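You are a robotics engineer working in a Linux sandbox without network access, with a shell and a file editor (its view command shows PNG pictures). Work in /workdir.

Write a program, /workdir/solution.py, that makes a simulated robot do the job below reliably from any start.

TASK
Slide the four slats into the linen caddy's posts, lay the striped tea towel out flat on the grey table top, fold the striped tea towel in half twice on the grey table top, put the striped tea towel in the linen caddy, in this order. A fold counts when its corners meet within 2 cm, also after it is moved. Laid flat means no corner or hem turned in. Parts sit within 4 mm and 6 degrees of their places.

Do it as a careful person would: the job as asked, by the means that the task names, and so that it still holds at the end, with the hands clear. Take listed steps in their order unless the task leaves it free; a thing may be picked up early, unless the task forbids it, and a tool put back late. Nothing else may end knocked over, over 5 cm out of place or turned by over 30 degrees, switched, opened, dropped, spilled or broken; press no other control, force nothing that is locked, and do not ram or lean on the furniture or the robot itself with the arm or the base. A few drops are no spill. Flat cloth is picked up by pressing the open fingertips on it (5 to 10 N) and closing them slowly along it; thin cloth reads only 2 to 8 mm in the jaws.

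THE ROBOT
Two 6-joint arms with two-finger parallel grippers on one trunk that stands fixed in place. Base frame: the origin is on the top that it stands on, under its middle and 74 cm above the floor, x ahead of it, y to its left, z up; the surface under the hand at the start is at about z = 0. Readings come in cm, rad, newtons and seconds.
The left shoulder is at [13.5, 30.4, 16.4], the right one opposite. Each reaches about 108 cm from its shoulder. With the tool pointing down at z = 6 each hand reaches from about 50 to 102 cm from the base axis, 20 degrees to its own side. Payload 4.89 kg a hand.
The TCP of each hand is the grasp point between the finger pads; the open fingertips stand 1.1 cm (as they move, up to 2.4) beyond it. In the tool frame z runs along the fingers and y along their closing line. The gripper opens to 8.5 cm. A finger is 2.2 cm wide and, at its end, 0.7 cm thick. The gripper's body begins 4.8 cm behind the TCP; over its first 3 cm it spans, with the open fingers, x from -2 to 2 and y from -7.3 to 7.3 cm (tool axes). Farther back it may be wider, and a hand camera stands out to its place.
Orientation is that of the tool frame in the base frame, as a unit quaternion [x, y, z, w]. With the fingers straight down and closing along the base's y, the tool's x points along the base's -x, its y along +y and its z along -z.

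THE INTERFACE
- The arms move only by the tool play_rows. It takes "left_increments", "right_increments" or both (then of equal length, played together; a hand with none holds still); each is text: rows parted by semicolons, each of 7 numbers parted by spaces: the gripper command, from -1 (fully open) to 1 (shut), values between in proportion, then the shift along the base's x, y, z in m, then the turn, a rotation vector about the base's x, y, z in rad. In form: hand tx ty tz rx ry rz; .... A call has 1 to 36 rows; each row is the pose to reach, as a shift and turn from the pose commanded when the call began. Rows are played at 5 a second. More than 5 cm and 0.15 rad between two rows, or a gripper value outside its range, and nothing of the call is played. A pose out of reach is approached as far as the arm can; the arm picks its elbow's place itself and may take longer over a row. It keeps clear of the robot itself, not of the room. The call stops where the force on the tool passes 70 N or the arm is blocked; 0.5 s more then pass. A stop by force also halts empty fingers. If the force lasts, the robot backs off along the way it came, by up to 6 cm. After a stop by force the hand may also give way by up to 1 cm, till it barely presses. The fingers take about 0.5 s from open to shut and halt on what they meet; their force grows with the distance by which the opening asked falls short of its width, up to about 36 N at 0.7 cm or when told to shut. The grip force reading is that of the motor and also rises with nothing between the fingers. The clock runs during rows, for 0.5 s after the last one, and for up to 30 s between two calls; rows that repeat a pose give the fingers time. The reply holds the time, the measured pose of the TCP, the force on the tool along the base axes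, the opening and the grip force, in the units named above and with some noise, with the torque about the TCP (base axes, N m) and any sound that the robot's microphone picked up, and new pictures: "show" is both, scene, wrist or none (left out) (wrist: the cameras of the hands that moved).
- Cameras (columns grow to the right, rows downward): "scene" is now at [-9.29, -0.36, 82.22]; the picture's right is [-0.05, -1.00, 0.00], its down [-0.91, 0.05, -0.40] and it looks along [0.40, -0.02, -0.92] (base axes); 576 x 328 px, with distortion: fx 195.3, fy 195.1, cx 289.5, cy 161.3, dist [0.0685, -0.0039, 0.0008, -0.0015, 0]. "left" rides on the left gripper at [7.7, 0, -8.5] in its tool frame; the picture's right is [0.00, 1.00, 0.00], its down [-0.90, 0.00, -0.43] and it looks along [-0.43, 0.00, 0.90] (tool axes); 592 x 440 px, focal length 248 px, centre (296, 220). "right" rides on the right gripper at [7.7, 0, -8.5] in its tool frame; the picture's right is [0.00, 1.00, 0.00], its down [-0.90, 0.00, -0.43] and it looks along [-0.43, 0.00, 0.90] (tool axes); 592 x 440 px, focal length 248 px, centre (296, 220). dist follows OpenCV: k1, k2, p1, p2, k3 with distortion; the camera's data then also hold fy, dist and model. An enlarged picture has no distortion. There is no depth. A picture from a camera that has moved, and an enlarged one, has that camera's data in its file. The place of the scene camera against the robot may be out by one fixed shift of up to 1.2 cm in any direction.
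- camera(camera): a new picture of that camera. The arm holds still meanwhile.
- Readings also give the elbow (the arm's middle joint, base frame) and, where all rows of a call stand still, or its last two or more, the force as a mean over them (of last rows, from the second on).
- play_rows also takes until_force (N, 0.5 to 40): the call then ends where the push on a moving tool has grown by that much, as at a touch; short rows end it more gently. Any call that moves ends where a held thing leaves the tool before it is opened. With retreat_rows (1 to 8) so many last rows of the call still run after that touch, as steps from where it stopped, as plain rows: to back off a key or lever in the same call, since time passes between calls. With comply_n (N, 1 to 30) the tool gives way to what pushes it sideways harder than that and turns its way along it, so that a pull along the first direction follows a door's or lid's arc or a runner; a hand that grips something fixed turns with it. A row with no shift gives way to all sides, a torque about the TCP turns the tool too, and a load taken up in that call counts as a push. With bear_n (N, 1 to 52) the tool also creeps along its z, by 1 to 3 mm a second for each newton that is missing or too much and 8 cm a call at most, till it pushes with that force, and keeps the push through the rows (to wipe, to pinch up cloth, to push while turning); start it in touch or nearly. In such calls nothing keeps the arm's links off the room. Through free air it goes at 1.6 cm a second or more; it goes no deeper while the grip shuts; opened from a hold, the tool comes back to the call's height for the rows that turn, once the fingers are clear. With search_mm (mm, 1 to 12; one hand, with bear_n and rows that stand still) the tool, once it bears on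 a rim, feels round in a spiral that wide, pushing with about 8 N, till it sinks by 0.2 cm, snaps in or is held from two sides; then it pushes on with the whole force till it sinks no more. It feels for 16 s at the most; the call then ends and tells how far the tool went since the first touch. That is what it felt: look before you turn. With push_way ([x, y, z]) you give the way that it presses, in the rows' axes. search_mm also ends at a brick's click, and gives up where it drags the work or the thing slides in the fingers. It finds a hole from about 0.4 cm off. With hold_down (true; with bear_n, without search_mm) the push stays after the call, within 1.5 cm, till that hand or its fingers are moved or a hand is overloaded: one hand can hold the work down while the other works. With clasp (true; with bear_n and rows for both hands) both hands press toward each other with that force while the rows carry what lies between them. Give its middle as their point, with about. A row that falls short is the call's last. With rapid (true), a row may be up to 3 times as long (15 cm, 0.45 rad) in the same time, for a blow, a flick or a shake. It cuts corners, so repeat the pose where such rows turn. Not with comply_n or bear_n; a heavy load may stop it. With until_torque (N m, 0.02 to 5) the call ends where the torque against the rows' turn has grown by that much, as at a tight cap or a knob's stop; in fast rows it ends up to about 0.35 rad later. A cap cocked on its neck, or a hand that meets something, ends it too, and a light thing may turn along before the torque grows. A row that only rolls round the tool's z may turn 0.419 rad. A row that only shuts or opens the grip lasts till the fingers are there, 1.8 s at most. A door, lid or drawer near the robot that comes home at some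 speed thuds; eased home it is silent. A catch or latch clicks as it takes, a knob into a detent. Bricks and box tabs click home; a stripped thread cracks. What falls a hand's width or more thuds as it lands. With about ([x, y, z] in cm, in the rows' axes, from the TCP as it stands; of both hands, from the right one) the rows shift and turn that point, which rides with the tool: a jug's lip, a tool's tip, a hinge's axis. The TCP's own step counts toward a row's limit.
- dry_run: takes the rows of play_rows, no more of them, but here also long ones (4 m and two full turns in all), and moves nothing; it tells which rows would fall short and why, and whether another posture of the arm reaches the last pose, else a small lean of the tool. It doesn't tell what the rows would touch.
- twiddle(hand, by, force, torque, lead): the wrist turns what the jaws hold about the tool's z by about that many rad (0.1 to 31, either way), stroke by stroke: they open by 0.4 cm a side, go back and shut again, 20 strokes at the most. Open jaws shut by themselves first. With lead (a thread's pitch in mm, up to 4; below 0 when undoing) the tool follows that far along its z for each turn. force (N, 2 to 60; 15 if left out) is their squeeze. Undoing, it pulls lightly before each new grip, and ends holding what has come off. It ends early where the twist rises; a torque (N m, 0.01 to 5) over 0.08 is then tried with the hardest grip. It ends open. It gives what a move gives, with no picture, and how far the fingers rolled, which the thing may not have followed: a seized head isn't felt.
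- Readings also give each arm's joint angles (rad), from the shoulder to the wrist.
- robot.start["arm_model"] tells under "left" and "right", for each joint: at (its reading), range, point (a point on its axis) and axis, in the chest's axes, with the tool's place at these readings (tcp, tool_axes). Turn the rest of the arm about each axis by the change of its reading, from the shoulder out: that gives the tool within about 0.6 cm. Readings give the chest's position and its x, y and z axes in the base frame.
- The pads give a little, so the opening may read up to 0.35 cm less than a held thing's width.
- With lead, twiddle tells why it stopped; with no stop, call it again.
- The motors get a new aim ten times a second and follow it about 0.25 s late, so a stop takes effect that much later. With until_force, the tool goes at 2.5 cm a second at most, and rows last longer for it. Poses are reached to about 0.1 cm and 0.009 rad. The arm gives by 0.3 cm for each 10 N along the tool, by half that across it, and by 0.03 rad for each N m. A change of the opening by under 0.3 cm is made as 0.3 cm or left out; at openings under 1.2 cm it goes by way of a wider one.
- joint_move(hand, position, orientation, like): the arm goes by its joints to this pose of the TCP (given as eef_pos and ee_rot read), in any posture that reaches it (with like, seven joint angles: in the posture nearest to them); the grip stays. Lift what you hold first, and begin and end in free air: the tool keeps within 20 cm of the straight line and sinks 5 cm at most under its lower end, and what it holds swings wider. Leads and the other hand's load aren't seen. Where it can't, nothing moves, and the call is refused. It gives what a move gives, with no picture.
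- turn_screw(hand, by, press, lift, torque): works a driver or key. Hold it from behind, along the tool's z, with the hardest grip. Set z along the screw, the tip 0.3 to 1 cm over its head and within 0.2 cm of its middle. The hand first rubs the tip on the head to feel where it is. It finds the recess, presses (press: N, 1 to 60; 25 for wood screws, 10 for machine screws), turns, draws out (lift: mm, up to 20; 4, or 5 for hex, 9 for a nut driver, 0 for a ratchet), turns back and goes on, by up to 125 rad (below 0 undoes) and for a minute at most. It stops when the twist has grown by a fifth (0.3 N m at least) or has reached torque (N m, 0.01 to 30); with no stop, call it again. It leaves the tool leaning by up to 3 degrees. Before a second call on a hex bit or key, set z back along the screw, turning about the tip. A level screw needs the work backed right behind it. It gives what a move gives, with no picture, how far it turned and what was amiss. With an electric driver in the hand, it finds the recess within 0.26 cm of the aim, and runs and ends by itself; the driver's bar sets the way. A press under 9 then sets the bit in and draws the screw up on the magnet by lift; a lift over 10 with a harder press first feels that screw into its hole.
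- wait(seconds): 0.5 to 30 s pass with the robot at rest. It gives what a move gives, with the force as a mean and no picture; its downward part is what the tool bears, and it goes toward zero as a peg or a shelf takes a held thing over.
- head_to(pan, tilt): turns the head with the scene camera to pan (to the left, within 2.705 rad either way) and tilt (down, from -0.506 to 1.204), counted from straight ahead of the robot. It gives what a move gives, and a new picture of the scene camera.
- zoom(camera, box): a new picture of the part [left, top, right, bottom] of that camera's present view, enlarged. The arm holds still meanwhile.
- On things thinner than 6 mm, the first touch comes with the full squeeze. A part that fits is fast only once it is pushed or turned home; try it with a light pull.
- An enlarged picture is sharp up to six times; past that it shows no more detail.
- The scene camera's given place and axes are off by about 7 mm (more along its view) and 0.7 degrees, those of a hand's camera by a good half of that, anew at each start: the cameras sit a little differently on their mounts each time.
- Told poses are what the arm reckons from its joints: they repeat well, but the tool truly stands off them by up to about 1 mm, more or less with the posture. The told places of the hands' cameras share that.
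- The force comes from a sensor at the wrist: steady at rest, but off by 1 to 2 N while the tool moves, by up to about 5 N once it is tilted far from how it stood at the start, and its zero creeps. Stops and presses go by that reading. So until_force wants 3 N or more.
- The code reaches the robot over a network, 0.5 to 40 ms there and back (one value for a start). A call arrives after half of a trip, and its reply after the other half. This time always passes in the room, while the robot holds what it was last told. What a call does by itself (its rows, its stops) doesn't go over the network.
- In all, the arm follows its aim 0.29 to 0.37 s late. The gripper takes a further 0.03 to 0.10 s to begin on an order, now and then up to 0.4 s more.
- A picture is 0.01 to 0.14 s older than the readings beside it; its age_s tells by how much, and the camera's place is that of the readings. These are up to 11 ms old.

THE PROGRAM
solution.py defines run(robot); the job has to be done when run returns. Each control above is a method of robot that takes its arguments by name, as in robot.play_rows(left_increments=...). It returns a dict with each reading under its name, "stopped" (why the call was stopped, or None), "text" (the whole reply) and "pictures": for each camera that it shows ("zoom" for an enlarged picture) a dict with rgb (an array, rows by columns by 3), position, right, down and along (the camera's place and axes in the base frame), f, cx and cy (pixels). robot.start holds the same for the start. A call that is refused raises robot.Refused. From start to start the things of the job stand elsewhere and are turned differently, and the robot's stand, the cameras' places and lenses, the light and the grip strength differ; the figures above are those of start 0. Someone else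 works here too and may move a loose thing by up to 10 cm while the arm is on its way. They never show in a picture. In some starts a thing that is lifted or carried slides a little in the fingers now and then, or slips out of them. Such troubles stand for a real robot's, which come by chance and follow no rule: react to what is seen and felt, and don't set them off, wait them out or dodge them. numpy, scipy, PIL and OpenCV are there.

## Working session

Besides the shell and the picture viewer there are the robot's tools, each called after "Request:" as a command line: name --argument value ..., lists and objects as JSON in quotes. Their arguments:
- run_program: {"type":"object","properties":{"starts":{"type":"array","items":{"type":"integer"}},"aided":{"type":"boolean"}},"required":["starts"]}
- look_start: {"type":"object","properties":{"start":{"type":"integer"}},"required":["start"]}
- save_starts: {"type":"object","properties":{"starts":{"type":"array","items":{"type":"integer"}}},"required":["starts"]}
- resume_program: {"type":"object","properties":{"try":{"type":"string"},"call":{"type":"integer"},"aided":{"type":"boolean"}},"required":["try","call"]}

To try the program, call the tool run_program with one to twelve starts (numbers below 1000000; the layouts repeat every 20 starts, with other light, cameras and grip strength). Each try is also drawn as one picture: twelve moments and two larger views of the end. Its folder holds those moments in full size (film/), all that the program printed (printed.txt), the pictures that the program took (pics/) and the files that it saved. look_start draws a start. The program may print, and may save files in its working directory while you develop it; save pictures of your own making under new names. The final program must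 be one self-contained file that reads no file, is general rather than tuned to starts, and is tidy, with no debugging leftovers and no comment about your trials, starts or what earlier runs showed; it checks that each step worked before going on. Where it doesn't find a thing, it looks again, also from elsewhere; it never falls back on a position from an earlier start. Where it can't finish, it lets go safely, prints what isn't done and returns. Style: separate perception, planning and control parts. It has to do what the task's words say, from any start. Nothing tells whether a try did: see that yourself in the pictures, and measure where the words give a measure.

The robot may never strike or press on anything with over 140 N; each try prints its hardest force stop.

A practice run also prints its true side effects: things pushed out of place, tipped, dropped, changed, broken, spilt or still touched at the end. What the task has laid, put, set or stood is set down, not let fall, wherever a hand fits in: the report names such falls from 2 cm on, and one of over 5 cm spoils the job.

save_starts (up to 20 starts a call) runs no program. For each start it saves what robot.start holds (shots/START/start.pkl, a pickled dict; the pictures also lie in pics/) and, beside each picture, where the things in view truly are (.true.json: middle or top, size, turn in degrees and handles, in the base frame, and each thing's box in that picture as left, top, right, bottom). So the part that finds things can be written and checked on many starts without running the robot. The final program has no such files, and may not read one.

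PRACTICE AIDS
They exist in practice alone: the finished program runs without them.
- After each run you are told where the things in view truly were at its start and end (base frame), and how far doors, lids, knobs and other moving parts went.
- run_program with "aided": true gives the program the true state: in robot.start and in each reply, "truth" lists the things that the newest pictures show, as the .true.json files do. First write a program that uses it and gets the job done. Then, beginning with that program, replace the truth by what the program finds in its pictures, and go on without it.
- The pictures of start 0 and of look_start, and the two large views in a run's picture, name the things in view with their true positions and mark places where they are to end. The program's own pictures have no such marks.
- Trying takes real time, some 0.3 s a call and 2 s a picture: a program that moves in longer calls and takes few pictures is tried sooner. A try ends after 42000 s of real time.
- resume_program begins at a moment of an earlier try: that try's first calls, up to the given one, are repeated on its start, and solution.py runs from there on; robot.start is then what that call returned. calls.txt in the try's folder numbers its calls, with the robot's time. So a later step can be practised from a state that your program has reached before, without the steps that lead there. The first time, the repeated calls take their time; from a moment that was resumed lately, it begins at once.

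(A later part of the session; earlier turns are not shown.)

```bash
cd /workdir && wc -l src/*.py && cat build.sh && cat src/74_towel.py
```

```text
   55 src/00_head.py
  107 src/10_geometry.py
   63 src/20_view.py
  306 src/30_rigid.py
  230 src/40_cloth.py
   92 src/50_poses.py
   82 src/52_slat_plans.py
  227 src/54_towel_plans.py
  147 src/60_control.py
  157 src/70_survey.py
  195 src/72_slats.py
  367 src/74_towel.py
   21 src/90_run.py
 2049 total
#!/bin/bash
# usage: build.sh [experiment]   (no argument: the final program)
cd /workdir
if [ -z "$1" ]; then cat src/*.py > solution.py; else cat src/*.py dev/harness.py dev/common.py dev/$1.py > solution.py; fi
python3 -m py_compile solution.py && wc -l solution.py


# ======================================================================================
# The job: the towel
# ======================================================================================

TUNE = dict(aside=4.7, sway=1.0, stow_aside=4.2, over=1.5)


def peek(tag=''):
    pass


class ClothHands:
    """The ways in which the hands take hold of cloth, move it and let it go."""

    def __init__(self, arms):
        self.arms = arms

    def holds(self, hand):
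        return self.arms.widths[hand] == 0.0 and 0.06 < self.arms.opening(hand) < 2.0

    def check(self, hands):
        if not all(map(self.holds, hands)):
            raise Setback("the towel is not in the fingers")

    def touch(self, hand):
        free = self.arms.force(hand)[2]
        for _ in range(3):
            self.arms.push(hand, -3.0 * UP, 4.0)
            if self.arms.force(hand)[2] > free + 0.9:
                return

    def gather(self, anchors, widths, press):
        """Press the open fingertips on the cloth through these openings; the finger on each hand's anchor side stays put."""
        arms = self.arms
        for hand in anchors:
            self.touch(hand)
        rises = [tip_reach(width) - tip_reach(widths[0]) - press + 0.02 * (k % 2) for k, width in enumerate(widths)]
        paths = {hand: [arms.aims[hand].shifted(rise * UP + (widths[0] - width) / 2 * anchor)
                        for rise, width in zip(rises, widths)] for hand, anchor in anchors.items()}
        arms.follow(paths, dict.fromkeys(anchors, widths))
        arms.shift(anchors, 2.0 * UP)

    def pinch(self, poses, width=PINCH_OPENING):
        """Take up a ridge of the cloth; tells whether the fingers hold it."""
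        self.arms.travel({hand: pose.shifted(1.5 * UP) for hand, pose in poses.items()}, width=width)
        self.gather(dict.fromkeys(poses, 0.0), np.r_[np.arange(width, 2.6, -0.45), 2.1, 1.4, 0.0], 0.2)
        return all(map(self.holds, poses))

    def uncurl(self, strokes):
        """Bend corners that the jaws have left turned up the other way, and spread them again."""
        starts, ends, anchors = (dict(zip(strokes, parts)) for parts in zip(*strokes.values()))
        self.arms.travel(starts, height=10.0, width=TUNE['wide'])
        self.arms.move(ends, step=1.2)
        widths = np.linspace(TUNE['wide'], TUNE['low'], 6)
        self.gather(anchors, np.r_[widths, widths[-2::-1]], 0.14)

    def carry(self, *stances, step=2.5):
        self.arms.lead(*stances, step=step)
        self.check(stances[0].poses())

    def pull(self):
        """The force with which the towel draws the two hands together."""
        return (self.arms.force(RIGHT)[1] - self.arms.force(LEFT)[1]) / 2

    def tighten(self, step):
        """Draw the hands apart until the cloth between them is taut; returns their span."""
        self.arms.rest()
        slack, rail = self.pull(), Rail.of(self.arms.aims)
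        while self.pull() < slack + 1.3:
            if rail.span > np.hypot(TOWEL_LONG, TOWEL_SHORT) - 2.0:
                raise Setback("the towel doesn't come taut between the hands")
            rail = replace(rail, span=rail.span + step)
            self.carry(rail)
        return rail.span

    def shake(self, hands):
        swings = 4.8 * np.sin(np.arange(1, 13) * np.pi / 2)
        self.arms.follow({hand: [self.arms.aims[hand].shifted([swing, 0.0, 0.0]) for swing in swings] for hand in hands})
        self.arms.rest(1.5)
        self.check(hands)

    def stroke_off(self, width, length, height):
        """Open both hands, and stroke the cloth that was in them flat toward the robot."""
        self.arms.grip(HANDS, width)
        low = replace(Rail.of(self.arms.aims), z=height + tip_reach(width) - FINGERTIP)
        self.arms.lead(low, replace(low, x=low.x - length), replace(low, x=low.x - length, z=4.0), step=1.5)

    def set_on(self, hand, pose, width):
        self.arms.travel({hand: pose.shifted(1.5 * UP)}, width=width)
        self.touch(hand)

    def wipe(self, hand, goal, force):
        """Take fingertips that rest on the cloth over the table, pressing with this force."""
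        arms = self.arms
        goal = goal.shifted((arms.aims[hand].place[2] - goal.place[2]) * UP)
        stopped = arms.follow(straight_paths(arms.aims, {hand: goal}, 2.0), bear_n=force)
        arms.aims[hand] = arms.pose(hand)
        if stopped:
            raise Setback(stopped)

    def slide(self, start, goal):
        """Draw the cloth over the table under the right hand's open fingertips."""
        self.set_on(RIGHT, start, SLIDING_OPENING)
        self.wipe(RIGHT, goal, 4.0)

    def brush(self, hand, hold, start, end):
        """Stroke the cloth with one hand while the other holds it down."""
        self.arms.travel({hand: raised(start, CLEAR_HEIGHT), OTHER[hand]: raised(hold, CLEAR_HEIGHT)})
        self.set_on(OTHER[hand], hold, SLIDING_OPENING)
        self.arms.shift([OTHER[hand]], -0.18 * UP)
        self.set_on(hand, start, BRUSH_OPENING)
        self.wipe(hand, end, 2.0)

    def scoop(self, x, edge):
        """Take what stands out over the table's right edge by its faces, lifting it from below."""
        arms, holds = self.arms, scoop_holds(x, edge)
        arms.travel(Hold(x, edge - 8.0, 11.0, 0.75).poses(), width=SCOOP_OPENINGS[0])
        try:
            arms.lead(replace(holds[0], y=edge - 4.0), holds[0], step=3.5)
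            peek('scoop')
            arms.follow({RIGHT: [hold.poses()[RIGHT] for hold in holds]}, {RIGHT: SCOOP_OPENINGS})
            arms.grip([RIGHT], 0.0)
            self.check([RIGHT])
        except Setback:
            arms.grip([RIGHT], SCOOP_OPENINGS[0])
            arms.lead(replace(holds[-1], y=edge - 6.0), Hold(x, edge - 8.0, 11.0, 0.75))
            raise
        peek('gripped')
        return holds[-1]

    def smooth(self, corner, inward, yaw, height):
        """Stroke the right hand's closed fingertips out toward a corner, and press it down."""
        start, end = (tip_pose(corner + inside * inward, height, yaw) for inside in (5.0, 1.0))
        self.arms.travel({RIGHT: start}, width=0.5)
        self.arms.move({RIGHT: end}, step=1.5)
        self.touch(RIGHT)
        self.arms.move({RIGHT: raised(self.arms.aims[RIGHT], CLEAR_HEIGHT)})


class TowelFolder:
    """Spreads the towel, folds it twice and lays it in the caddy."""

    def __init__(self, arms, cameras, watch):
        self.arms, self.cameras, self.watch = arms, cameras, watch
        self.hands = ClothHands(arms)
        self.room = None
        self.last_attempt = False
        self.flaws = []

    def put_away(self, attempts=4):
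        """Do it all, from the start again where a step fails; returns what is amiss after the last attempt."""
        turns = iter(range(attempts - 1, -1, -1))

        def attempt():
            self.last_attempt = next(turns) == 0
            strip = self.checked(self.fold_lengthwise(self.spread()), 1, "after the first fold")
            pack = self.checked(self.fold_across(strip), 2, "after the second fold")
            return self.checked(self.stow(pack), 2, "in the caddy")

        keep_trying(attempt, self.let_go, attempts, "the towel can't be folded and stowed")
        return self.flaws

    def checked(self, towel, folds, where):
        if towel is None:
            raise Setback(f"the towel is not to be seen {where}")
        if not towel.lies_folded(folds):
            flaw = f"the towel's corners don't meet {where}"
            if not self.last_attempt:
                raise Setback(flaw)
            self.flaws.append(flaw)
        return towel

    def glance(self, hand):
        """The towel as this hand sees it on the table; the other hand stays put if it holds the towel."""
        caddy = self.watch.caddy
        x = min(self.room.far - 27.0, 43.0) if self.room else caddy.pose.place[0] - 5.0
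        y = caddy.pose.place[1]
        pose = viewpoint([x, y - (41.0 if hand == RIGHT else 19.0), 0.0], 0.0, 0.13, 54.0)
        idle = {other: OUT_OF_THE_WAY[other] for other in HANDS if not self.hands.holds(other)}
        self.arms.travel(idle | {hand: pose}, width=FULL_OPENING)
        self.arms.rest()
        view = self.cameras.look(hand, block((47.0, y - 46.0), (30.0, 42.0), 0.0))
        self.room = replace(self.room, caddy=caddy) if self.room else find_room(view, caddy)
        return self.room and Towel.on_table(view, self.room)

    def look(self, hands=(RIGHT, LEFT)):
        towel = next(filter(None, map(self.glance, hands)), None)
        if towel is None:
            raise Setback("the towel is not to be seen")
        return towel

    def look_into_caddy(self):
        return Towel.in_caddy(self.watch.measure(), self.watch.caddy)

    def fetch(self):
        """The towel on the table; if it is in the caddy, it is taken out first."""
        towel = self.glance(RIGHT)
        if towel is None:
            stowed = self.look_into_caddy()
            if stowed:
                self.take_out(stowed)
        return towel or self.look()

    def spread(self):
        return keep_trying(self.flatten, self.let_go, 16, "the towel doesn't come to lie flat")

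    def flatten(self):
        """Bring the towel one step nearer to lying flat; returns it once it does."""
        towel = self.fetch()
        if towel.lies_open() and towel.turned_in():
            towel = self.brush_corners(towel)
        if towel.lies_flat():
            towel = self.uncurl_corners(towel)
        if towel.lies_flat():
            return towel
        ends = hem_ends(towel, self.room)
        if ends:
            self.take_hem(ends)
        else:
            self.take_up(towel)
        self.lay_out()
        return None

    def brush_corners(self, towel):
        for index in towel.turned_in():
            hand = LEFT if index in (NEAR_LEFT, FAR_LEFT) else RIGHT
            stroke = brush_stroke(hand, towel.squared(index), self.room)
            if stroke:
                self.hands.brush(hand, *stroke)
        return self.look()

    def uncurl_corners(self, towel):
        for hem in HEMS:
            strokes = {hand: uncurl_stroke(hand, towel.squared(index)) for hand, index in hem.items()}
            strokes = {hand: stroke for hand, stroke in strokes.items() if is_free(hand, stroke[1], PINCH_OPENING, self.room)}
            if strokes:
                self.hands.uncurl(strokes)
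        return self.look()

    def take_hem(self, ends):
        self.hands.pinch({hand: corner_pinch(hand, ends[hand]) for hand in HANDS})
        for hand in HANDS:
            if not self.hands.holds(hand):
                self.take_corner(hand, ends[hand])

    def take_corner(self, hand, corner):
        if not (self.hands.pinch({hand: corner_pinch(hand, corner)})
                or self.hands.pinch({hand: corner_pinch(hand, corner, 1.2)}, CREASE_OPENING)):
            raise Setback("the fingers don't get hold of the towel")

    def take_up(self, towel):
        """Draw the towel out by one corner, so that the other hand finds a second one."""
        choice = first_hold(towel, self.room)
        if choice is None:
            raise Setback("the towel is out of reach")
        holder = choice[0]
        self.watch.stand_back()
        self.take_corner(*choice)
        self.trail(holder)
        corner = second_hold(self.look([OTHER[holder]]), self.room, OTHER[holder], self.arms.aims[holder].place)
        if corner is None:
            raise Setback("no second corner is within reach")
        self.take_corner(OTHER[holder], corner)

    def trail(self, hand):
        """Let the towel hang from one hand and draw it out along the table."""
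        arms, room = self.arms, self.room
        start, end = np.array([44.0, room.left - 6.0]), np.array([44.0, max(room.right + 4.0, room.left - 60.0)])
        while not within_reach(hand, at_height(end, 2 * CLEAR_HEIGHT)):
            end[1] += 1.0
        while reach_to_spare(hand, at_height(start, 58.0)) < 0.0 and start[0] > 25.0:
            start[0] -= 1.0
        arms.travel({OTHER[hand]: FAR_ASIDE[OTHER[hand]]})
        arms.move({hand: raised(arms.aims[hand], 22.0)}, {hand: tip_pose(start, 55.0, np.pi / 2)})
        self.hands.shake([hand])
        arms.move({hand: tip_pose(end, 0.6, np.pi / 2)}, step=3.5)

    def lay_out(self):
        """Stretch the towel between the hands and draw it over the far edge onto the table."""
        arms, hands = self.arms, self.hands
        aloft = replace(hanging_rail(self.room, Rail.of(arms.aims).span - 1.0, 36.0), x=48.0, lean=0.0)
        arms.move({hand: raised(arms.aims[hand], 18.0) for hand in HANDS}, aloft.poses(), step=3.5)
        span = hands.tighten(0.8)
        hands.carry(replace(aloft, span=span - 0.8))
        hands.shake(HANDS)
        beyond = hanging_rail(self.room, span - 0.4, 31.0)
        hands.carry(beyond, step=3.0)
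        arms.rest()
        hands.carry(replace(beyond, x=beyond.x - 2.0, z=18.0), spreading_rail(self.room, beyond.span))
        hands.stroke_off(PINCH_OPENING, 4.5, 0.4)

    def fold_lengthwise(self, towel):
        """Lift the towel by its middle line and draw it over the far edge onto the table."""
        arms, hands, room = self.arms, self.hands, self.room
        crease = crease_rail(towel)
        hands.pinch(crease.poses(), CREASE_OPENING)
        hands.check(HANDS)
        hands.carry(replace(crease, z=18.0, span=crease.span - 0.4))
        beyond = hanging_rail(room, hands.tighten(0.4), 18.0)
        hands.carry(beyond)
        arms.rest()
        hands.carry(replace(beyond, x=beyond.x - 2.0, z=6.0), replace(beyond, x=room.far - 10.0, z=2.0),
                    replace(beyond, x=room.far - 25.0, z=0.6, lean=0.0), step=2.0)
        hands.stroke_off(3.0, 5.0, 0.85)
        return self.look()

    def fold_across(self, strip):
        """Slide the strip's right end over the table's edge, take it there and turn it over onto the left end."""
        arms, hands, edge = self.arms, self.hands, self.room.right
        overhang = 2.0 + np.clip(strip.size()[FAR] - TOWEL_LONG, 0.4, 1.4)
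        hands.slide(*edge_slide(strip, FAR_RIGHT, 5.3, (self.room.far - 11.0, edge - overhang)))
        corners = self.look().oblong()
        if distance(corners[FAR_LEFT], (self.room.far - 11.0, edge - overhang + strip.size()[FAR])) > 3.0:
            raise Setback("the towel has not slid along with the fingers")
        hold = hands.scoop(corners[FAR_RIGHT][0] - TUNE['aside'], edge)
        depth = hold.y - (edge - overhang)
        laid = Hold(corners[FAR_LEFT][0] - TUNE['aside'] + 0.3, corners[FAR_LEFT][1] - depth - 0.1, 1.6, -1.05)
        hands.carry(*turnover_holds(hold, laid), step=2.2)
        peek('laid')
        arms.lead(replace(laid, z=laid.z + 0.6), width=1.4)
        arms.lead(replace(laid, y=laid.y + depth + 2.0, z=laid.z + 0.6), step=1.0)
        arms.lead(replace(laid, y=laid.y + depth + 3.0, z=10.0, tilt=-0.5), step=4.0)
        peek('free')
        hands.smooth(corners[FAR_LEFT], unit([-1.0, -1.0]), -np.pi / 4, 1.2)
        return self.look()

    def stow(self, pack):
        """Turn the folded towel round, take its open end and draw it over the caddy's far wall onto the floor."""
        arms, hands, edge = self.arms, self.hands, self.room.right
        corner = (self.room.far - 26.0, edge - 2.8)
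        hands.slide(*edge_slide(pack, FAR_LEFT, 7.0, corner))
        self.watch.measure()
        self.watch.stand_back()
        hold = hands.scoop(corner[0] + TUNE['stow_aside'], edge)
        hands.carry(Hold(hold.x, edge + 5.0, 10.0, 0.6), Hold(hold.x, edge + 14.0, 29.0))
        peek('hanging')
        caddy, across = self.watch.caddy, TOWEL_SHORT / 4 - TUNE['stow_aside']
        hands.carry(caddy_hold(caddy, 16.0, -across / 2, 29.0, 0.4), step=3.0)
        hands.carry(caddy_hold(caddy, 15.0, -across / 2, 16.0, 0.4), caddy_hold(caddy, 3.0, across / 2 + TUNE['over'], 8.0, 0.5), step=2.0)
        peek('wall')
        hands.carry(caddy_hold(caddy, -4.0, across + TUNE['over'], 5.2, 0.5), caddy_hold(caddy, -8.0, across, 3.4, 0.4), step=1.8)
        peek('in')
        arms.grip([RIGHT], 1.8)
        arms.lead(caddy_hold(caddy, -10.0, across, 6.0, 0.4), caddy_hold(caddy, -10.0, across, 11.0), step=1.5)
        peek('free')
        spot = caddy_hold(caddy, -10.0, TOWEL_SHORT / 4, 0.0)
        hands.smooth(np.array([spot.x, spot.y]), direction(spot.yaw + np.pi / 4), spot.yaw, CADDY_FLOOR + 1.2)
        return self.look_into_caddy()

    def take_out(self, towel):
        """Lift the towel out of the caddy and draw it out along the table."""
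        self.watch.stand_back()
        self.hands.pinch({RIGHT: floor_pinch(towel, self.watch.caddy)}, CREASE_OPENING)
        self.hands.check([RIGHT])
        self.trail(RIGHT)
        self.let_go()

    def let_go(self):
        """After a setback: lay down what is still held, and open both hands."""
        arms, holds = self.arms, self.hands.holds
        for hand in sorted(HANDS, key=lambda each: holds(each) * arms.opening(each)):
            if holds(hand) and not holds(OTHER[hand]) and arms.aims[hand].place[2] > FINGERTIP + 3.0:
                self.trail(hand)
            arms.grip([hand], PINCH_OPENING)
            arms.travel({hand: OUT_OF_THE_WAY[hand]})
```

```bash
cd /workdir && cat src/54_towel_plans.py src/90_run.py
```

```text
# ======================================================================================
# Planning: the towel
# ======================================================================================

HEMS = ({LEFT: FAR_LEFT, RIGHT: FAR_RIGHT}, {LEFT: NEAR_LEFT, RIGHT: NEAR_RIGHT})
PINCH_OPENING = 3.6
PINCH_DEPTH = 1.2
PINCH_ASIDE = 2.2
PINCH_RADIUS = 31.0
CREASE_OPENING = 4.6
CREASE_ASIDE = 2.2
HANDS_APART = 17.0
CADDY_BERTH = 4.0
SLIDING_OPENING = 7.5
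BRUSH_OPENING = 1.5
SCOOP_TILT = 1.3
SCOOP_OPENINGS = (6.0, 4.8, 3.6, 2.4)


def tips_at(point, turn):
    """The pose, turned so from fingers down, that has the closed fingertips at this point."""
    return Pose(np.array(point, float), turn * FINGERS_DOWN).nudged([0.0, 0.0, -FINGERTIP, 0.0, 0.0, 0.0])


def tip_pose(place, height, yaw):
    """Fingers down, with their tips so high over this place."""
    return tips_at(at_height(place, height), spin(yaw))


@dataclass(frozen=True)
class Rail:
    """A stance of both hands: side by side round a point at their tips' height, with their cameras outside.

    The lean tells how far the fingers point ahead instead of down.
    """
    x: float
    y: float
    z: float
    span: float
    turn: float = 0.0
    lean: float = 0.0

    @staticmethod
    def of(poses):
        left, right = (poses[hand].outward(FINGERTIP * UP) for hand in HANDS)
        lean = np.arcsin(poses[LEFT].turn.apply(UP)[0])
        return Rail(*(left + right) / 2, distance(left, right), wrap(heading(left - right) - np.pi / 2), lean)

    def poses(self):
        half = at_height(self.span / 2 * left_of(direction(self.turn)))
        return {hand: tips_at((self.x, self.y, self.z) + SIDE[hand] * half,
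                              Rotation.from_euler("YZ", [-self.lean, self.turn - SIDE[hand] * np.pi / 2]))
                for hand in HANDS}


@dataclass(frozen=True)
class Hold:
    """A stance of the right hand: the place of its tips, and how far the fingers point left instead of down."""
    x: float
    y: float
    z: float
    tilt: float = 0.0
    yaw: float = 0.0
    bank: float = 0.0

    @staticmethod
    def of(poses):
        yaw, bank, tilt = (poses[RIGHT].turn * FINGERS_DOWN.inv()).as_euler("ZYX")
        return Hold(*poses[RIGHT].outward(FINGERTIP * UP), tilt, yaw, bank)

    def poses(self):
        return {RIGHT: tips_at((self.x, self.y, self.z), Rotation.from_euler("ZYX", [self.yaw, self.bank, self.tilt]))}


def stance_paths(stances, step):
    """Paths from stance to stance, going at most so many cm in a row."""
    def between(first, last, parts):
        return [type(first)(*(1 - part) * np.array(astuple(first)) + part * np.array(astuple(last))).poses()
                for part in parts]

    stages = []
    for first, last in zip(stances, stances[1:]):
        rough = between(first, last, np.linspace(0.0, 1.0, 7))
        stride = max(max(distance(a[hand].place, b[hand].place), 32 * (a[hand].turn * b[hand].turn.inv()).magnitude())
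                     for a, b in zip(rough, rough[1:]) for hand in a)
        stages += between(first, last, eased(6 * stride / step))
    return {hand: [stage[hand] for stage in stages] for hand in stages[0]}


def corner_pinch(hand, corner, deeper=0.0):
    """A true corner is taken by its hem; any other is squeezed from both sides."""
    if corner.is_true:
        across = corner.handedness * left_of(corner.hem)
        place, yaw = corner.place + PINCH_ASIDE * corner.hem + PINCH_DEPTH * across, heading(corner.hem)
    else:
        place, yaw = corner.place + 2.0 * corner.inward, heading(corner.inward)
    twist = wrist_angle(hand, place, yaw)
    yaw += np.clip(twist, 0.1 - WRIST_RANGE, WRIST_RANGE - 0.1) - twist
    return tip_pose(place + deeper * corner.inward, 0.0, yaw)


def is_free(hand, pose, width, room):
    """Whether the fingers can be set down on the table in this pose."""
    fingers = pose.outward(finger_skin(width))
    return (distance(pose.place[:2], ARM_BASE[hand]) > PINCH_RADIUS - 1.0 and within_reach(hand, pose.place + 8.0 * UP)
            and pose.place[0] < room.far - 0.5 and pose.place[1] > room.right + 0.5
            and min(wall.gap(fingers) for wall in [room.caddy, *slots(room.caddy)]) > 0.2)


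def can_pinch(hand, corner, room):
    return is_free(hand, corner_pinch(hand, corner), CREASE_OPENING, room)


def brush_stroke(hand, corner, room):
    """Where the other hand holds the towel down, and the stroke from there out over a corner, if there is room."""
    held = corner.place + 33.0 * corner.hem + 15.0 * corner.edge
    hold = tip_pose(held, 0.0, SIDE[hand] * np.pi / 2)
    stroke = [tip_pose(corner.place + beyond * unit(corner.place - held), 0.0, -SIDE[hand] * np.pi / 2)
              for beyond in np.arange(-10.0, 4.0)]
    stroke = [pose for pose in stroke if is_free(hand, pose, BRUSH_OPENING, room)]
    return (hold, stroke[0], stroke[-1]) if len(stroke) > 6 and is_free(OTHER[hand], hold, SLIDING_OPENING, room) else None


def uncurl_stroke(hand, corner):
    """Out over a corner until one finger is on the rim of its hem, and the side on which the other finger is."""
    yaw = easier_yaw(hand, corner.place, heading(corner.hem))
    place = corner.place + (TUNE['wide'] / 2 + 0.8) * corner.edge + 1.5 * corner.hem
    return tip_pose(place + 2.2 * corner.inward, 0.7, yaw), tip_pose(place, 0.7, yaw), at_height(corner.edge)


def leads_to(corner, place):
    """Whether this is a true corner whose hem may well end at that place."""
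    way = place[:2] - corner.place
    return corner.is_true and corner.hem @ unit(way) > 0.8 and -8.0 < np.linalg.norm(way) - TOWEL_LONG < 1.5


def hem_ends(towel, room):
    """The two ends of a hem, one for each hand. By its far hem the towel is turned over, which bares tucked corners."""
    pairs = [{LEFT: left, RIGHT: right} for left, right in itertools.permutations(towel.corners, 2)
             if left.place[1] > right.place[1] and (leads_to(left, right.place) or leads_to(right, left.place))
             and towel.hem_shows(left.place, right.place)
             and can_pinch(LEFT, left, room) and can_pinch(RIGHT, right, room)]
    clear = [pair for pair in pairs if pair[LEFT].is_true and pair[RIGHT].is_true and not towel.lies_open()]
    return max(clear or pairs, key=lambda pair: pair[LEFT].place[0], default=None)


def first_hold(towel, room):
    """The hand and the corner by which a crumpled towel is taken up."""
    choices = [(hand, corner) for hand in HANDS for corner in towel.corners if can_pinch(hand, corner, room)]
    return max(choices, key=lambda choice: (choice[0] == RIGHT, choice[1].score + choice[1].freedom), default=None)


def second_hold(towel, room, hand, held):
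    """The corner for the free hand: the other end of the held hem, or else the farthest one."""
    choices = [corner for corner in towel.corners
               if SIDE[hand] * (corner.place[1] - held[1]) > HANDS_APART and can_pinch(hand, corner, room)]
    return max(choices, default=None,
               key=lambda corner: (leads_to(corner, held), distance(corner.place, held[:2]) + 8.0 * corner.is_true))


def hanging_rail(room, span, height):
    """Where the towel hangs free beyond the table's far edge; the hands lean out as far as that needs."""
    rail = Rail(room.far + 3.0, room.left - CADDY_BERTH - max(span + 2 * PINCH_ASIDE, TOWEL_LONG) / 2, height, span)
    while rail.lean < 0.55:
        wrist = rail.poses()[LEFT].outward(-TOOL_LENGTH * UP)
        if reach_to_spare(LEFT, wrist - TOOL_LENGTH * UP) > 0.5:
            break
        rail = replace(rail, lean=rail.lean + 0.05)
    return rail


def spreading_rail(room, span):
    """Where the held hem is laid, so that the towel lies on the table and the right hand can pinch it again."""
    rail = replace(hanging_rail(room, span, 0.5), x=room.far - TOWEL_SHORT - 0.5, lean=0.0)
    if span > TOWEL_LONG:
        rail = replace(rail, x=min(rail.x + 4.0, 37.0))
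    while (distance(rail.poses()[RIGHT].place[:2], ARM_BASE[RIGHT]) < PINCH_RADIUS + 2.0
           and rail.y - span / 2 > room.right + 5.0 and rail.y + span / 2 > -23.0):
        rail = replace(rail, y=rail.y - 0.5)
    return rail


def crease_rail(towel):
    """The pinches on the line that halves the flat towel lengthwise."""
    corners = towel.oblong()
    left, right = towel.halfway(*corners[[NEAR_LEFT, FAR_LEFT]]), towel.halfway(*corners[[NEAR_RIGHT, FAR_RIGHT]])
    turn = heading(left - right) - np.pi / 2
    return Rail(*(left + right) / 2, 0.0, distance(left, right) - 2 * CREASE_ASIDE, turn)


def edge_slide(towel, corner, inside, goal):
    """The poses between which two fingertips, so far inside one end, slide the towel until that end points
    to the right and has this corner at the goal."""
    corners = towel.oblong()
    ends = [corners[[NEAR_RIGHT, FAR_RIGHT]].mean(axis=0), corners[[NEAR_LEFT, FAR_LEFT]].mean(axis=0)]
    along = unit(ends[1] - ends[0])
    side = 1.0 if corner == FAR_RIGHT else -1.0
    start = tip_pose(ends[int(side < 0)] + side * inside * along, 0.0, heading(along))
    turned = tip_pose(start.place, 0.0, side * np.pi / 2)
    return start, turned.shifted(at_height(goal) - turned.outward(start.inward(at_height(corners[corner]))))


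def scoop_holds(x, edge):
    """The stances in which the closing lower fingertip rises close beside the table's right edge."""
    return [Hold(x, edge - 0.35 + 0.7 * part, 0.3 - 0.55 * part, SCOOP_TILT)
            for part in np.linspace(1.0, 0.0, len(SCOOP_OPENINGS))]


def turnover_holds(hold, laid):
    """The arch over which the strip's end is turned; banking on the way down keeps its free side from flopping over."""
    arch = [(0.2, 10.0, 0.6), (0.5, 18.5, 0.0), (0.7, 15.0, -0.9, 0.0, -0.3), (0.85, 11.0, -1.25, 0.0, -0.6), (0.96, 6.0, -1.15)]
    return [Hold(hold.x + part * (laid.x - hold.x), hold.y + part * (laid.y - hold.y), *rest) for part, *rest in arch] + [laid]


def caddy_hold(caddy, along, across, height, tilt=0.0):
    """A stance over the caddy in which the fingers lean toward its far wall."""
    yaw = wrap(caddy.pose.yaw, np.pi)
    return Hold(*caddy.pose.place + spin(yaw).apply([along, across, height]), tilt, yaw - np.pi / 2)


def floor_pinch(towel, caddy):
    """A pinch on a towel in the caddy, as far from its outline as the walls allow."""
    place = TOWEL_MAP.places(ndimage.maximum_position(ndimage.distance_transform_edt(towel.cells)))
    place = caddy.pose.outward(np.clip(caddy.pose.inward(at_height(place)), -7.5, 7.5))
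    return tip_pose(place, CADDY_FLOOR + 1.0, wrap(caddy.pose.yaw, np.pi) + np.pi / 2)


# ======================================================================================
# The job: from start to end
# ======================================================================================

def run(robot):
    arms = Arms(robot)
    cameras = Cameras(robot, arms)
    watch = CaddyWatch(arms, cameras)
    to_do = ["sliding in the slats", "laying out, folding and stowing the towel"]
    try:
        keep_trying(watch.get_bearings, watch.stand_back, 3, "the caddy can't be located")
        SlatFitter(arms, cameras, watch).fit_all()
        to_do.pop(0)
        flaws = TowelFolder(arms, cameras, watch).put_away()
        print(f"Not done properly: {'; '.join(flaws)}." if flaws else "Done: the folded towel lies in the finished caddy.")
    except Setback as setback:
        print(f"Not done: {'; '.join(to_do)} ({setback}).")
    with suppress(Setback):
        watch.stand_back()
```

```bash
cd /workdir && cat src/00_head.py src/10_geometry.py src/20_view.py src/40_cloth.py
```

```text
"""Build the linen caddy, then spread, fold and stow the tea towel.

Lengths are in cm and angles in rad, in the robot's base frame, unless a name says otherwise.
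The file has five parts: geometry, perception, planning, control and the job itself.
"""
import itertools
from collections import Counter
from contextlib import suppress
from dataclasses import astuple, dataclass, replace

import cv2
import numpy as np
from scipy import ndimage
from scipy.optimize import least_squares
from scipy.spatial.transform import Rotation

LEFT, RIGHT = "left", "right"
HANDS = (LEFT, RIGHT)
OTHER = {LEFT: RIGHT, RIGHT: LEFT}
UP = np.array([0.0, 0.0, 1.0])

# The arms.
SIDE = {LEFT: 1.0, RIGHT: -1.0}
ARM_BASE = {LEFT: np.array([6.0, 42.0]), RIGHT: np.array([6.0, -42.0])}
ARM_LENGTH = 80.0
WRIST_OFFSET = 13.5
WRIST_RANGE = 2.9
LEAST_REACH = 28.0

# The gripper and its camera, in the tool frame.
FINGERS_DOWN = Rotation.from_quat([0.0, 1.0, 0.0, 0.0])
FULL_OPENING = 8.5
TOOL_LENGTH = 21.0
FINGERTIP = 2.45
FINGER_HALF_WIDTH = 1.1
CAMERA_PLACE = np.array([7.7, 0.0, -8.5])
CAMERA_AXES = np.array([[0.0, 1.0, 0.0], [-0.9028, 0.0, -0.43], [-0.43, 0.0, 0.9028]])
CLEAR_SIGHT = np.array([-0.15, 0.0, 0.9887])

# The caddy (x along its long side) and its slats.
CADDY_HALF = np.array([14.75, 11.75])
CADDY_FLOOR = 0.8
POST_TOP = 6.4
POST_PLACE = np.array([13.97, 10.97])
POST_HALF = 0.78
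SLOT_HALF = 0.37
SLOT_DEPTH = 1.0
LONG_SLAT, SHORT_SLAT = 25.9, 19.9
SLAT_HEIGHT = 5.0
SLAT_THICKNESS = 0.6
SLAT_TOP = CADDY_FLOOR + SLAT_HEIGHT
EDGE_RADIUS = 0.03

# The towel; its stripes run along the long hems.
TOWEL_LONG, TOWEL_SHORT = 46.0, 30.8


# ======================================================================================
# Geometry
# ======================================================================================

def unit(vector):
    vector = np.asarray(vector, float)
    return vector / np.maximum(np.linalg.norm(vector, axis=-1, keepdims=True), 1e-9)


def distance(a, b):
    return float(np.linalg.norm(np.subtract(a, b)))


def heading(vector):
    return float(np.arctan2(vector[1], vector[0]))


def direction(angle):
    return np.array([np.cos(angle), np.sin(angle)])


def left_of(vector):
    return np.array([-vector[1], vector[0]])


def at_height(xy, z=0.0):
    return np.array([xy[0], xy[1], z], float)


def wrap(angle, period=2 * np.pi):
    return (angle + period / 2) % period - period / 2


def spin(angle):
    return Rotation.from_rotvec(angle * UP)


def main_axis(points):
    return np.linalg.eigh(np.cov(points.T))[1][:, -1]


def block(middle, half, top):
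    """The eight corners of an upright block that stands on the table."""
    signs = itertools.product((-1, 1), (-1, 1), (0, 1))
    return np.array([[middle[0] + a * half[0], middle[1] + b * half[1], c * top] for a, b, c in signs])


@dataclass(frozen=True)
class Pose:
    place: np.ndarray
    turn: Rotation

    @property
    def yaw(self):
        return heading(self.turn.apply([1.0, 0.0, 0.0]))

    def outward(self, points):
        """From this frame to the base frame."""
        return self.turn.apply(points) + self.place

    def inward(self, points):
        """From the base frame to this frame."""
        return self.turn.inv().apply(np.asarray(points) - self.place)

    def shifted(self, shift):
        return Pose(self.place + shift, self.turn)

    def nudged(self, change):
        """Moved by a shift and a rotation vector, both in its own axes."""
        return Pose(self.outward(change[:3]), self.turn * Rotation.from_rotvec(change[3:]))

    def near(self, other, length, angle):
        return distance(self.place, other.place) < length and (self.turn * other.turn.inv()).magnitude() < angle

    def inverse(self):
        return Pose(self.inward(np.zeros(3)), self.turn.inv())

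    def __mul__(self, other):
        return Pose(self.outward(other.place), self.turn * other.turn)


@dataclass(frozen=True)
class Grid:
    """A map of the table from above: rows run along x and columns along y."""
    low: tuple
    high: tuple
    cell: float

    @property
    def shape(self):
        return tuple(int(round((b - a) / self.cell)) for a, b in zip(self.low, self.high))

    def places(self, cells):
        return np.add(self.low, np.asarray(cells, float) * self.cell)

    def cells(self, places):
        return (np.asarray(places, float)[..., :2] - self.low) / self.cell

    def points(self, z):
        flat = self.places(np.moveaxis(np.indices(self.shape), 0, -1))
        return np.dstack([flat, np.full(self.shape, z)])

    def sample(self, image, places):
        cells = np.moveaxis(self.cells(places), -1, 0)
        return ndimage.map_coordinates(image.astype(np.float32), cells, order=1)


# ======================================================================================
# Perception: pictures
# ======================================================================================

@dataclass(frozen=True)
class View:
    """A picture without distortion; the camera's x is its right, y its down, z its view."""
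    rgb: np.ndarray
    camera: Pose
    focal: float
    centre: np.ndarray

    @staticmethod
    def of(picture):
        axes = np.array([picture["right"], picture["down"], picture["along"]], float)
        camera = Pose(np.array(picture["position"], float), Rotation.from_matrix(axes.T))
        centre = np.array([picture["cx"], picture["cy"]], float) - 0.5
        return View(np.asarray(picture["rgb"]), camera, float(picture["f"]), centre)

    @property
    def size(self):
        return np.array(self.rgb.shape[1::-1])

    def remounted(self, correction):
        return replace(self, camera=self.camera.nudged(correction))

    def pixels(self, points):
        points = np.asarray(points, float)
        local = self.camera.inward(points.reshape(-1, 3)).reshape(points.shape)
        return self.centre + self.focal * local[..., :2] / np.maximum(local[..., 2:], 0.1)

    def shows(self, pixels, margin=0):
        return np.all((pixels >= margin) & (pixels <= self.size - 1 - margin), axis=-1)

    def colours(self, pixels):
        return cv2.remap(self.rgb.astype(np.float32), pixels.astype(np.float32), None,
                         cv2.INTER_LINEAR, borderMode=cv2.BORDER_REPLICATE)

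    def from_above(self, grid, z):
        """The picture laid on a level plane, and the cells that it covers."""
        pixels = self.pixels(grid.points(z))
        return self.colours(pixels), self.shows(pixels)


LIGHTNESS, WARMTH, GREENNESS = range(3)


def tones(rgb):
    """Lightness, warmth (red over blue) and greenness, on a logarithmic scale."""
    red, green, blue = np.moveaxis(np.log(rgb + 12.0), -1, 0)
    return np.stack([(red + green + blue) / 3, red - blue, green - (0.7 * red + 0.3 * blue)], -1)


def tones_against_table(rgb, seen=None):
    """Tones of a picture, counted from those of the table, which is its commonest greyish colour."""
    tone = tones(cv2.GaussianBlur(rgb.astype(np.float32), (0, 0), 0.7))
    samples = tone.reshape(-1, 3) if seen is None else tone[seen]
    counts, bins = np.histogram(samples[:, WARMTH], np.arange(-0.4, 0.25, 0.02))
    warmth = bins[np.argmax(ndimage.uniform_filter1d(counts, 3))] + 0.01
    table = samples[np.abs(samples[:, WARMTH] - warmth) < 0.06]
    return tone - np.median(table if len(table) else samples, axis=0)


# ======================================================================================
# Perception: the table and the towel
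# ======================================================================================

TOWEL_MAP = Grid((16.0, -84.0), (82.0, 45.0), 0.15)
OUTLINE_STEP = 0.25
CLOTH_TOP = 0.25
NEAR_LEFT, FAR_LEFT, FAR_RIGHT, NEAR_RIGHT = range(4)
FAR, NEAR = 1, 3
QUARTERS = np.array([[-1, 1], [1, 1], [1, -1], [-1, -1]])


@dataclass(frozen=True)
class Room:
    """The free part of the table: its far edge, its right edge and the caddy on its left."""
    far: float
    right: float
    caddy: Body

    @property
    def left(self):
        return float(self.caddy.corners()[:, 1].min())


def find_room(view, caddy):
    """The table's grey ends ahead of the camera and to its right; the floor beyond is warmer, or washed out."""
    rgb, seen = view.from_above(TOWEL_MAP, 0.0)
    tone = tones_against_table(rgb, seen)
    grey = seen & (tone[..., WARMTH] < 0.11) & (tone[..., LIGHTNESS] > -1.0) & (rgb[..., 0] < 243)
    row, column = TOWEL_MAP.cells(view.camera.place).astype(int)
    band = int(18.0 / TOWEL_MAP.cell)
    rows = np.flatnonzero(ndimage.median_filter(grey[:, column - band:column + band].mean(axis=1), 15) > 0.5)
    columns = np.flatnonzero(ndimage.median_filter(grey[row - band:row + band].mean(axis=0), 15) > 0.5)
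    return Room(*TOWEL_MAP.places([rows[-1] + 0.5, columns[0] - 0.5]), caddy) if len(rows) and len(columns) else None


def disc(radius):
    size = 2 * int(round(radius / TOWEL_MAP.cell)) + 1
    return cv2.getStructuringElement(cv2.MORPH_ELLIPSE, (size, size))


def grown(mask, radius):
    change = cv2.dilate if radius > 0 else cv2.erode
    return change(mask.astype(np.uint8), disc(abs(radius))).astype(bool)


def parts_touching(mask, seeds):
    labels = ndimage.label(mask)[0]
    return mask & np.isin(labels, labels[seeds])


def hidden_by(points, view, z):
    """The cells at this height that lie behind the hull of these points."""
    eye = view.camera.place
    shadow = eye + (points - eye) * (eye[2] - z) / (eye[2] - points[:, 2:])
    cells = cv2.convexHull(np.round(TOWEL_MAP.cells(shadow)[:, ::-1]).astype(np.int32))
    return cv2.fillConvexPoly(np.zeros(TOWEL_MAP.shape, np.uint8), cells, 1).astype(bool)


def towel_cells(rgb, clear):
    """The cells of the towel and of its stripes. Shadows and sheen are soft, the towel's edge is sharp."""
    tone = tones_against_table(rgb, clear)
    stripes = clear & (tone[..., WARMTH] > 0.45) & (tone[..., LIGHTNESS] > -0.9)
    if stripes.sum() * TOWEL_MAP.cell ** 2 < 1.0:
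        return None
    red = np.log(cv2.GaussianBlur(rgb[..., 0], (0, 0), 0.8) + 12.0)
    white = np.percentile(red[grown(stripes, 1.0) & clear], 80)
    grey = np.median(np.r_[red[clear & (red < white - 0.25)], white - 0.25])
    slope = np.hypot(*np.gradient(red)) / TOWEL_MAP.cell
    sheen = (tone[..., WARMTH] < 0.02) & (red < white - 0.035)
    plain = grown(clear & (slope < 0.2) & (sheen | (red < (grey + white) / 2)), -0.45) & ~grown(stripes, 2.0)
    warm = clear & (tone[..., WARMTH] > 0.13) & grown(stripes, 3.2) & ~grown(stripes, 0.45) | stripes
    markers = np.zeros(TOWEL_MAP.shape, np.int32)
    markers[parts_touching(plain, grown(~clear, 1.0))] = 1
    markers[warm | (clear & ~sheen & (red > white - 0.15 * (white - grey)))] = 2
    levels = np.where(clear, np.clip(120 * (red - white) + 230, 30, 255), 0).astype(np.uint8)
    basin = clear & (cv2.watershed(np.dstack([levels] * 3), markers) != 1)
    nearest = ndimage.distance_transform_edt(grown(basin | ~clear, 0.45), return_distances=False, return_indices=True)
    beside = red[tuple(nearest)]
    cells = grown(grown(basin & (red > beside + np.clip((white - beside) / 2, 0.03, 0.15)) | warm, 0.3), -0.3)
    return ndimage.binary_fill_holes(cells), stripes


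@dataclass(frozen=True)
class Corner:
    """A point of the outline, with the ways from it along the hem and along the short edge.

    The score tells how well the stripes and the angle there suit a true corner of the towel, the
    freedom how much bare table lies beside its two edges.
    """
    place: np.ndarray
    hem: np.ndarray
    edge: np.ndarray
    score: float
    freedom: float

    @property
    def is_true(self):
        return self.score > 0.7

    @property
    def inward(self):
        return unit(self.hem + self.edge)

    @property
    def handedness(self):
        """1 if the towel lies to the left of the hem, else -1."""
        return float(np.sign(left_of(self.hem) @ self.edge))


class Towel:
    """The towel as it lies: its cells on the map, its outline and the corners of that."""

    def __init__(self, cells, stripes):
        self.cells, self.stripes = cells, stripes
        self.area = cells.sum() * TOWEL_MAP.cell ** 2
        contour = max(cv2.findContours(cells.astype(np.uint8), cv2.RETR_EXTERNAL, cv2.CHAIN_APPROX_NONE)[0], key=len)
        points = ndimage.gaussian_filter1d(TOWEL_MAP.places(contour[:, 0, ::-1]), 1.0, axis=0, mode="wrap")
        run = np.r_[0.0, np.cumsum(np.linalg.norm(np.diff(points, axis=0), axis=1))]
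        self.outline = np.column_stack([np.interp(np.arange(0, run[-1], OUTLINE_STEP), run, part) for part in points.T])
        angle = wrap(np.radians(cv2.minAreaRect(self.outline.astype(np.float32))[2]), np.pi / 2)
        self.axes = np.array([direction(angle), left_of(direction(angle))])
        self.corners = [self.corner_at(index) for index in self.bends()]

    @staticmethod
    def among(cells, stripes):
        """The patch of these cells that has most of the stripes, if it is large enough."""
        labels, count = ndimage.label(cells)
        patch = cells & (labels == np.argmax(ndimage.sum_labels(cells & grown(stripes, 4.0), labels, range(count + 1))))
        return Towel(patch, stripes) if patch.sum() * TOWEL_MAP.cell ** 2 > 20.0 else None

    @staticmethod
    def on_table(view, room):
        """The towel on the free part of the table, if it is there."""
        rgb, seen = view.from_above(TOWEL_MAP, CLOTH_TOP)
        x, y, _ = np.moveaxis(TOWEL_MAP.points(0.0), -1, 0)
        free = (x < room.far) & (y > room.right) & ~hidden_by(room.caddy.corners(), view, CLOTH_TOP)
        found = towel_cells(rgb, ndimage.binary_erosion(seen & free & (y < room.caddy.pose.place[1]), disc(0.45)))
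        return found and Towel.among(*found)

    @staticmethod
    def in_caddy(view, caddy):
        """What shows of the towel against the caddy's wooden floor, if anything does."""
        rgb, seen = view.from_above(TOWEL_MAP, CADDY_FLOOR + CLOTH_TOP)
        warmth = tones_against_table(rgb, seen)[..., WARMTH]
        inside = caddy.pose.outward(block((0.0, 0.0), POST_PLACE - 0.7, 0.0) + CADDY_FLOOR * UP)
        white = grown(hidden_by(inside, view, CADDY_FLOOR + CLOTH_TOP) & (warmth < 0.3), -0.3)
        cells = ndimage.binary_fill_holes(grown(grown(white, 3.0), -2.7))
        return Towel.among(cells, cells & (warmth > 0.45))

    def bends(self):
        """Where the outline turns sharply outward."""
        span = int(2.0 / OUTLINE_STEP)
        before = unit(self.outline - np.roll(self.outline, span, axis=0))
        after = unit(np.roll(self.outline, -span, axis=0) - self.outline)
        turn = np.arctan2(before[:, 0] * after[:, 1] - before[:, 1] * after[:, 0], (before * after).sum(axis=1))
        turn *= np.sign(turn.sum())
        return np.flatnonzero((turn > 0.55) & (turn == ndimage.maximum_filter1d(turn, 2 * span + 1, mode="wrap")))

    def corner_at(self, index):
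        place = self.outline[index]
        steps = np.arange(int(0.5 / OUTLINE_STEP), int(3.5 / OUTLINE_STEP))
        arms = [self.outline.take(index + side * steps, axis=0, mode="wrap") for side in (-1, 1)]
        ways = [unit(arm[len(arm) // 2:].mean(axis=0) - arm[:len(arm) // 2].mean(axis=0)) for arm in arms]
        crookedness = sum(np.std(arm @ left_of(way)) for arm, way in zip(arms, ways))
        shape = np.clip(1.1 - (ways[0] @ ways[1]) ** 2 - crookedness, 0.0, 1.1)
        beside = [place + run * way - other for way, other in (ways, ways[::-1]) for run in np.arange(0.0, 8.0, 0.25)]
        freedom = 1.0 - TOWEL_MAP.sample(self.cells, beside).mean()
        return max((Corner(place, hem, edge, shape * self.stripe_match(place, hem, edge), freedom)
                    for hem, edge in (ways, ways[::-1])), key=lambda corner: corner.score)

    def stripe_match(self, place, hem, edge):
        """The share of lines across the hem on which a white band is followed by the wide stripe."""
        depths = np.arange(0.4, 4.6, 0.15)
        lines = place + np.arange(0.7, 4.0, 0.5)[:, None, None] * hem + depths[:, None] * edge
        orange = TOWEL_MAP.sample(self.stripes, lines) > 0.5
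        first = depths[orange.argmax(axis=1)]
        return float(np.mean((1.3 < first) & (first < 3.2) & (orange.sum(axis=1) >= 5)))

    def hem_shows(self, start, end):
        """Whether a stripe lies open beside most of this line."""
        across = np.arange(-4.5, 4.5, 0.3)[:, None] * left_of(unit(end - start))
        lines = np.linspace(start, end, 24)[3:-3, None] + across
        return (TOWEL_MAP.sample(self.stripes, lines) > 0.5).any(axis=1).mean() > 0.8

    def halfway(self, start, end):
        """The point halfway along the outline between two of its corners."""
        first, last = (np.argmin(np.linalg.norm(self.outline - corner, axis=1)) for corner in (start, end))
        return self.outline[int(round(first + wrap(last - first, len(self.outline)) / 2)) % len(self.outline)]

    def oblong(self):
        """The outline's outermost points: near left, far left, far right and near right."""
        return np.array([self.outline[np.argmax(self.outline @ way)] + 0.15 * way for way in unit(QUARTERS @ self.axes)])

    def squared(self, index):
        """The oblong's corner as it would lie if its tip weren't turned up."""
        across, along = QUARTERS[index][:, None] * self.axes
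        near = self.outline[np.linalg.norm(self.outline - self.oblong()[index], axis=1) < 3.0]
        return Corner((near @ across).max() * across + (near @ along).max() * along, -along, -across, 1.0, 1.0)

    def size(self):
        """The lengths of the oblong's left, far, right and near side."""
        corners = self.oblong()
        return np.linalg.norm(np.roll(corners, -1, axis=0) - corners, axis=1)

    def unevenness(self):
        """How far the outline strays from the oblong's sides."""
        corners = self.oblong().astype(np.float32)
        return max(abs(cv2.pointPolygonTest(corners, tuple(point), True)) for point in self.outline)

    def misfit(self, short, long):
        """How far the oblong's sides are from these lengths."""
        return float(np.abs(self.size() - [short, long] * 2).max())

    def turned_in(self):
        """The oblong's corners at which no true corner shows."""
        return [index for index, place in enumerate(self.oblong())
                if not any(corner.is_true and distance(corner.place, place) < 1.0 for corner in self.corners)]

    def lies_open(self):
        return self.area > 0.85 * TOWEL_LONG * TOWEL_SHORT and self.misfit(TOWEL_SHORT, TOWEL_LONG) < 8.0

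    def lies_flat(self):
        return (not self.turned_in() and self.misfit(TOWEL_SHORT, TOWEL_LONG) < 1.3
                and self.area > 0.96 * TOWEL_LONG * TOWEL_SHORT and self.unevenness() < 1.9)

    def lies_folded(self, times):
        return self.misfit(TOWEL_SHORT / 2, TOWEL_LONG / times) < 2.2 and self.unevenness() < 2.5
```

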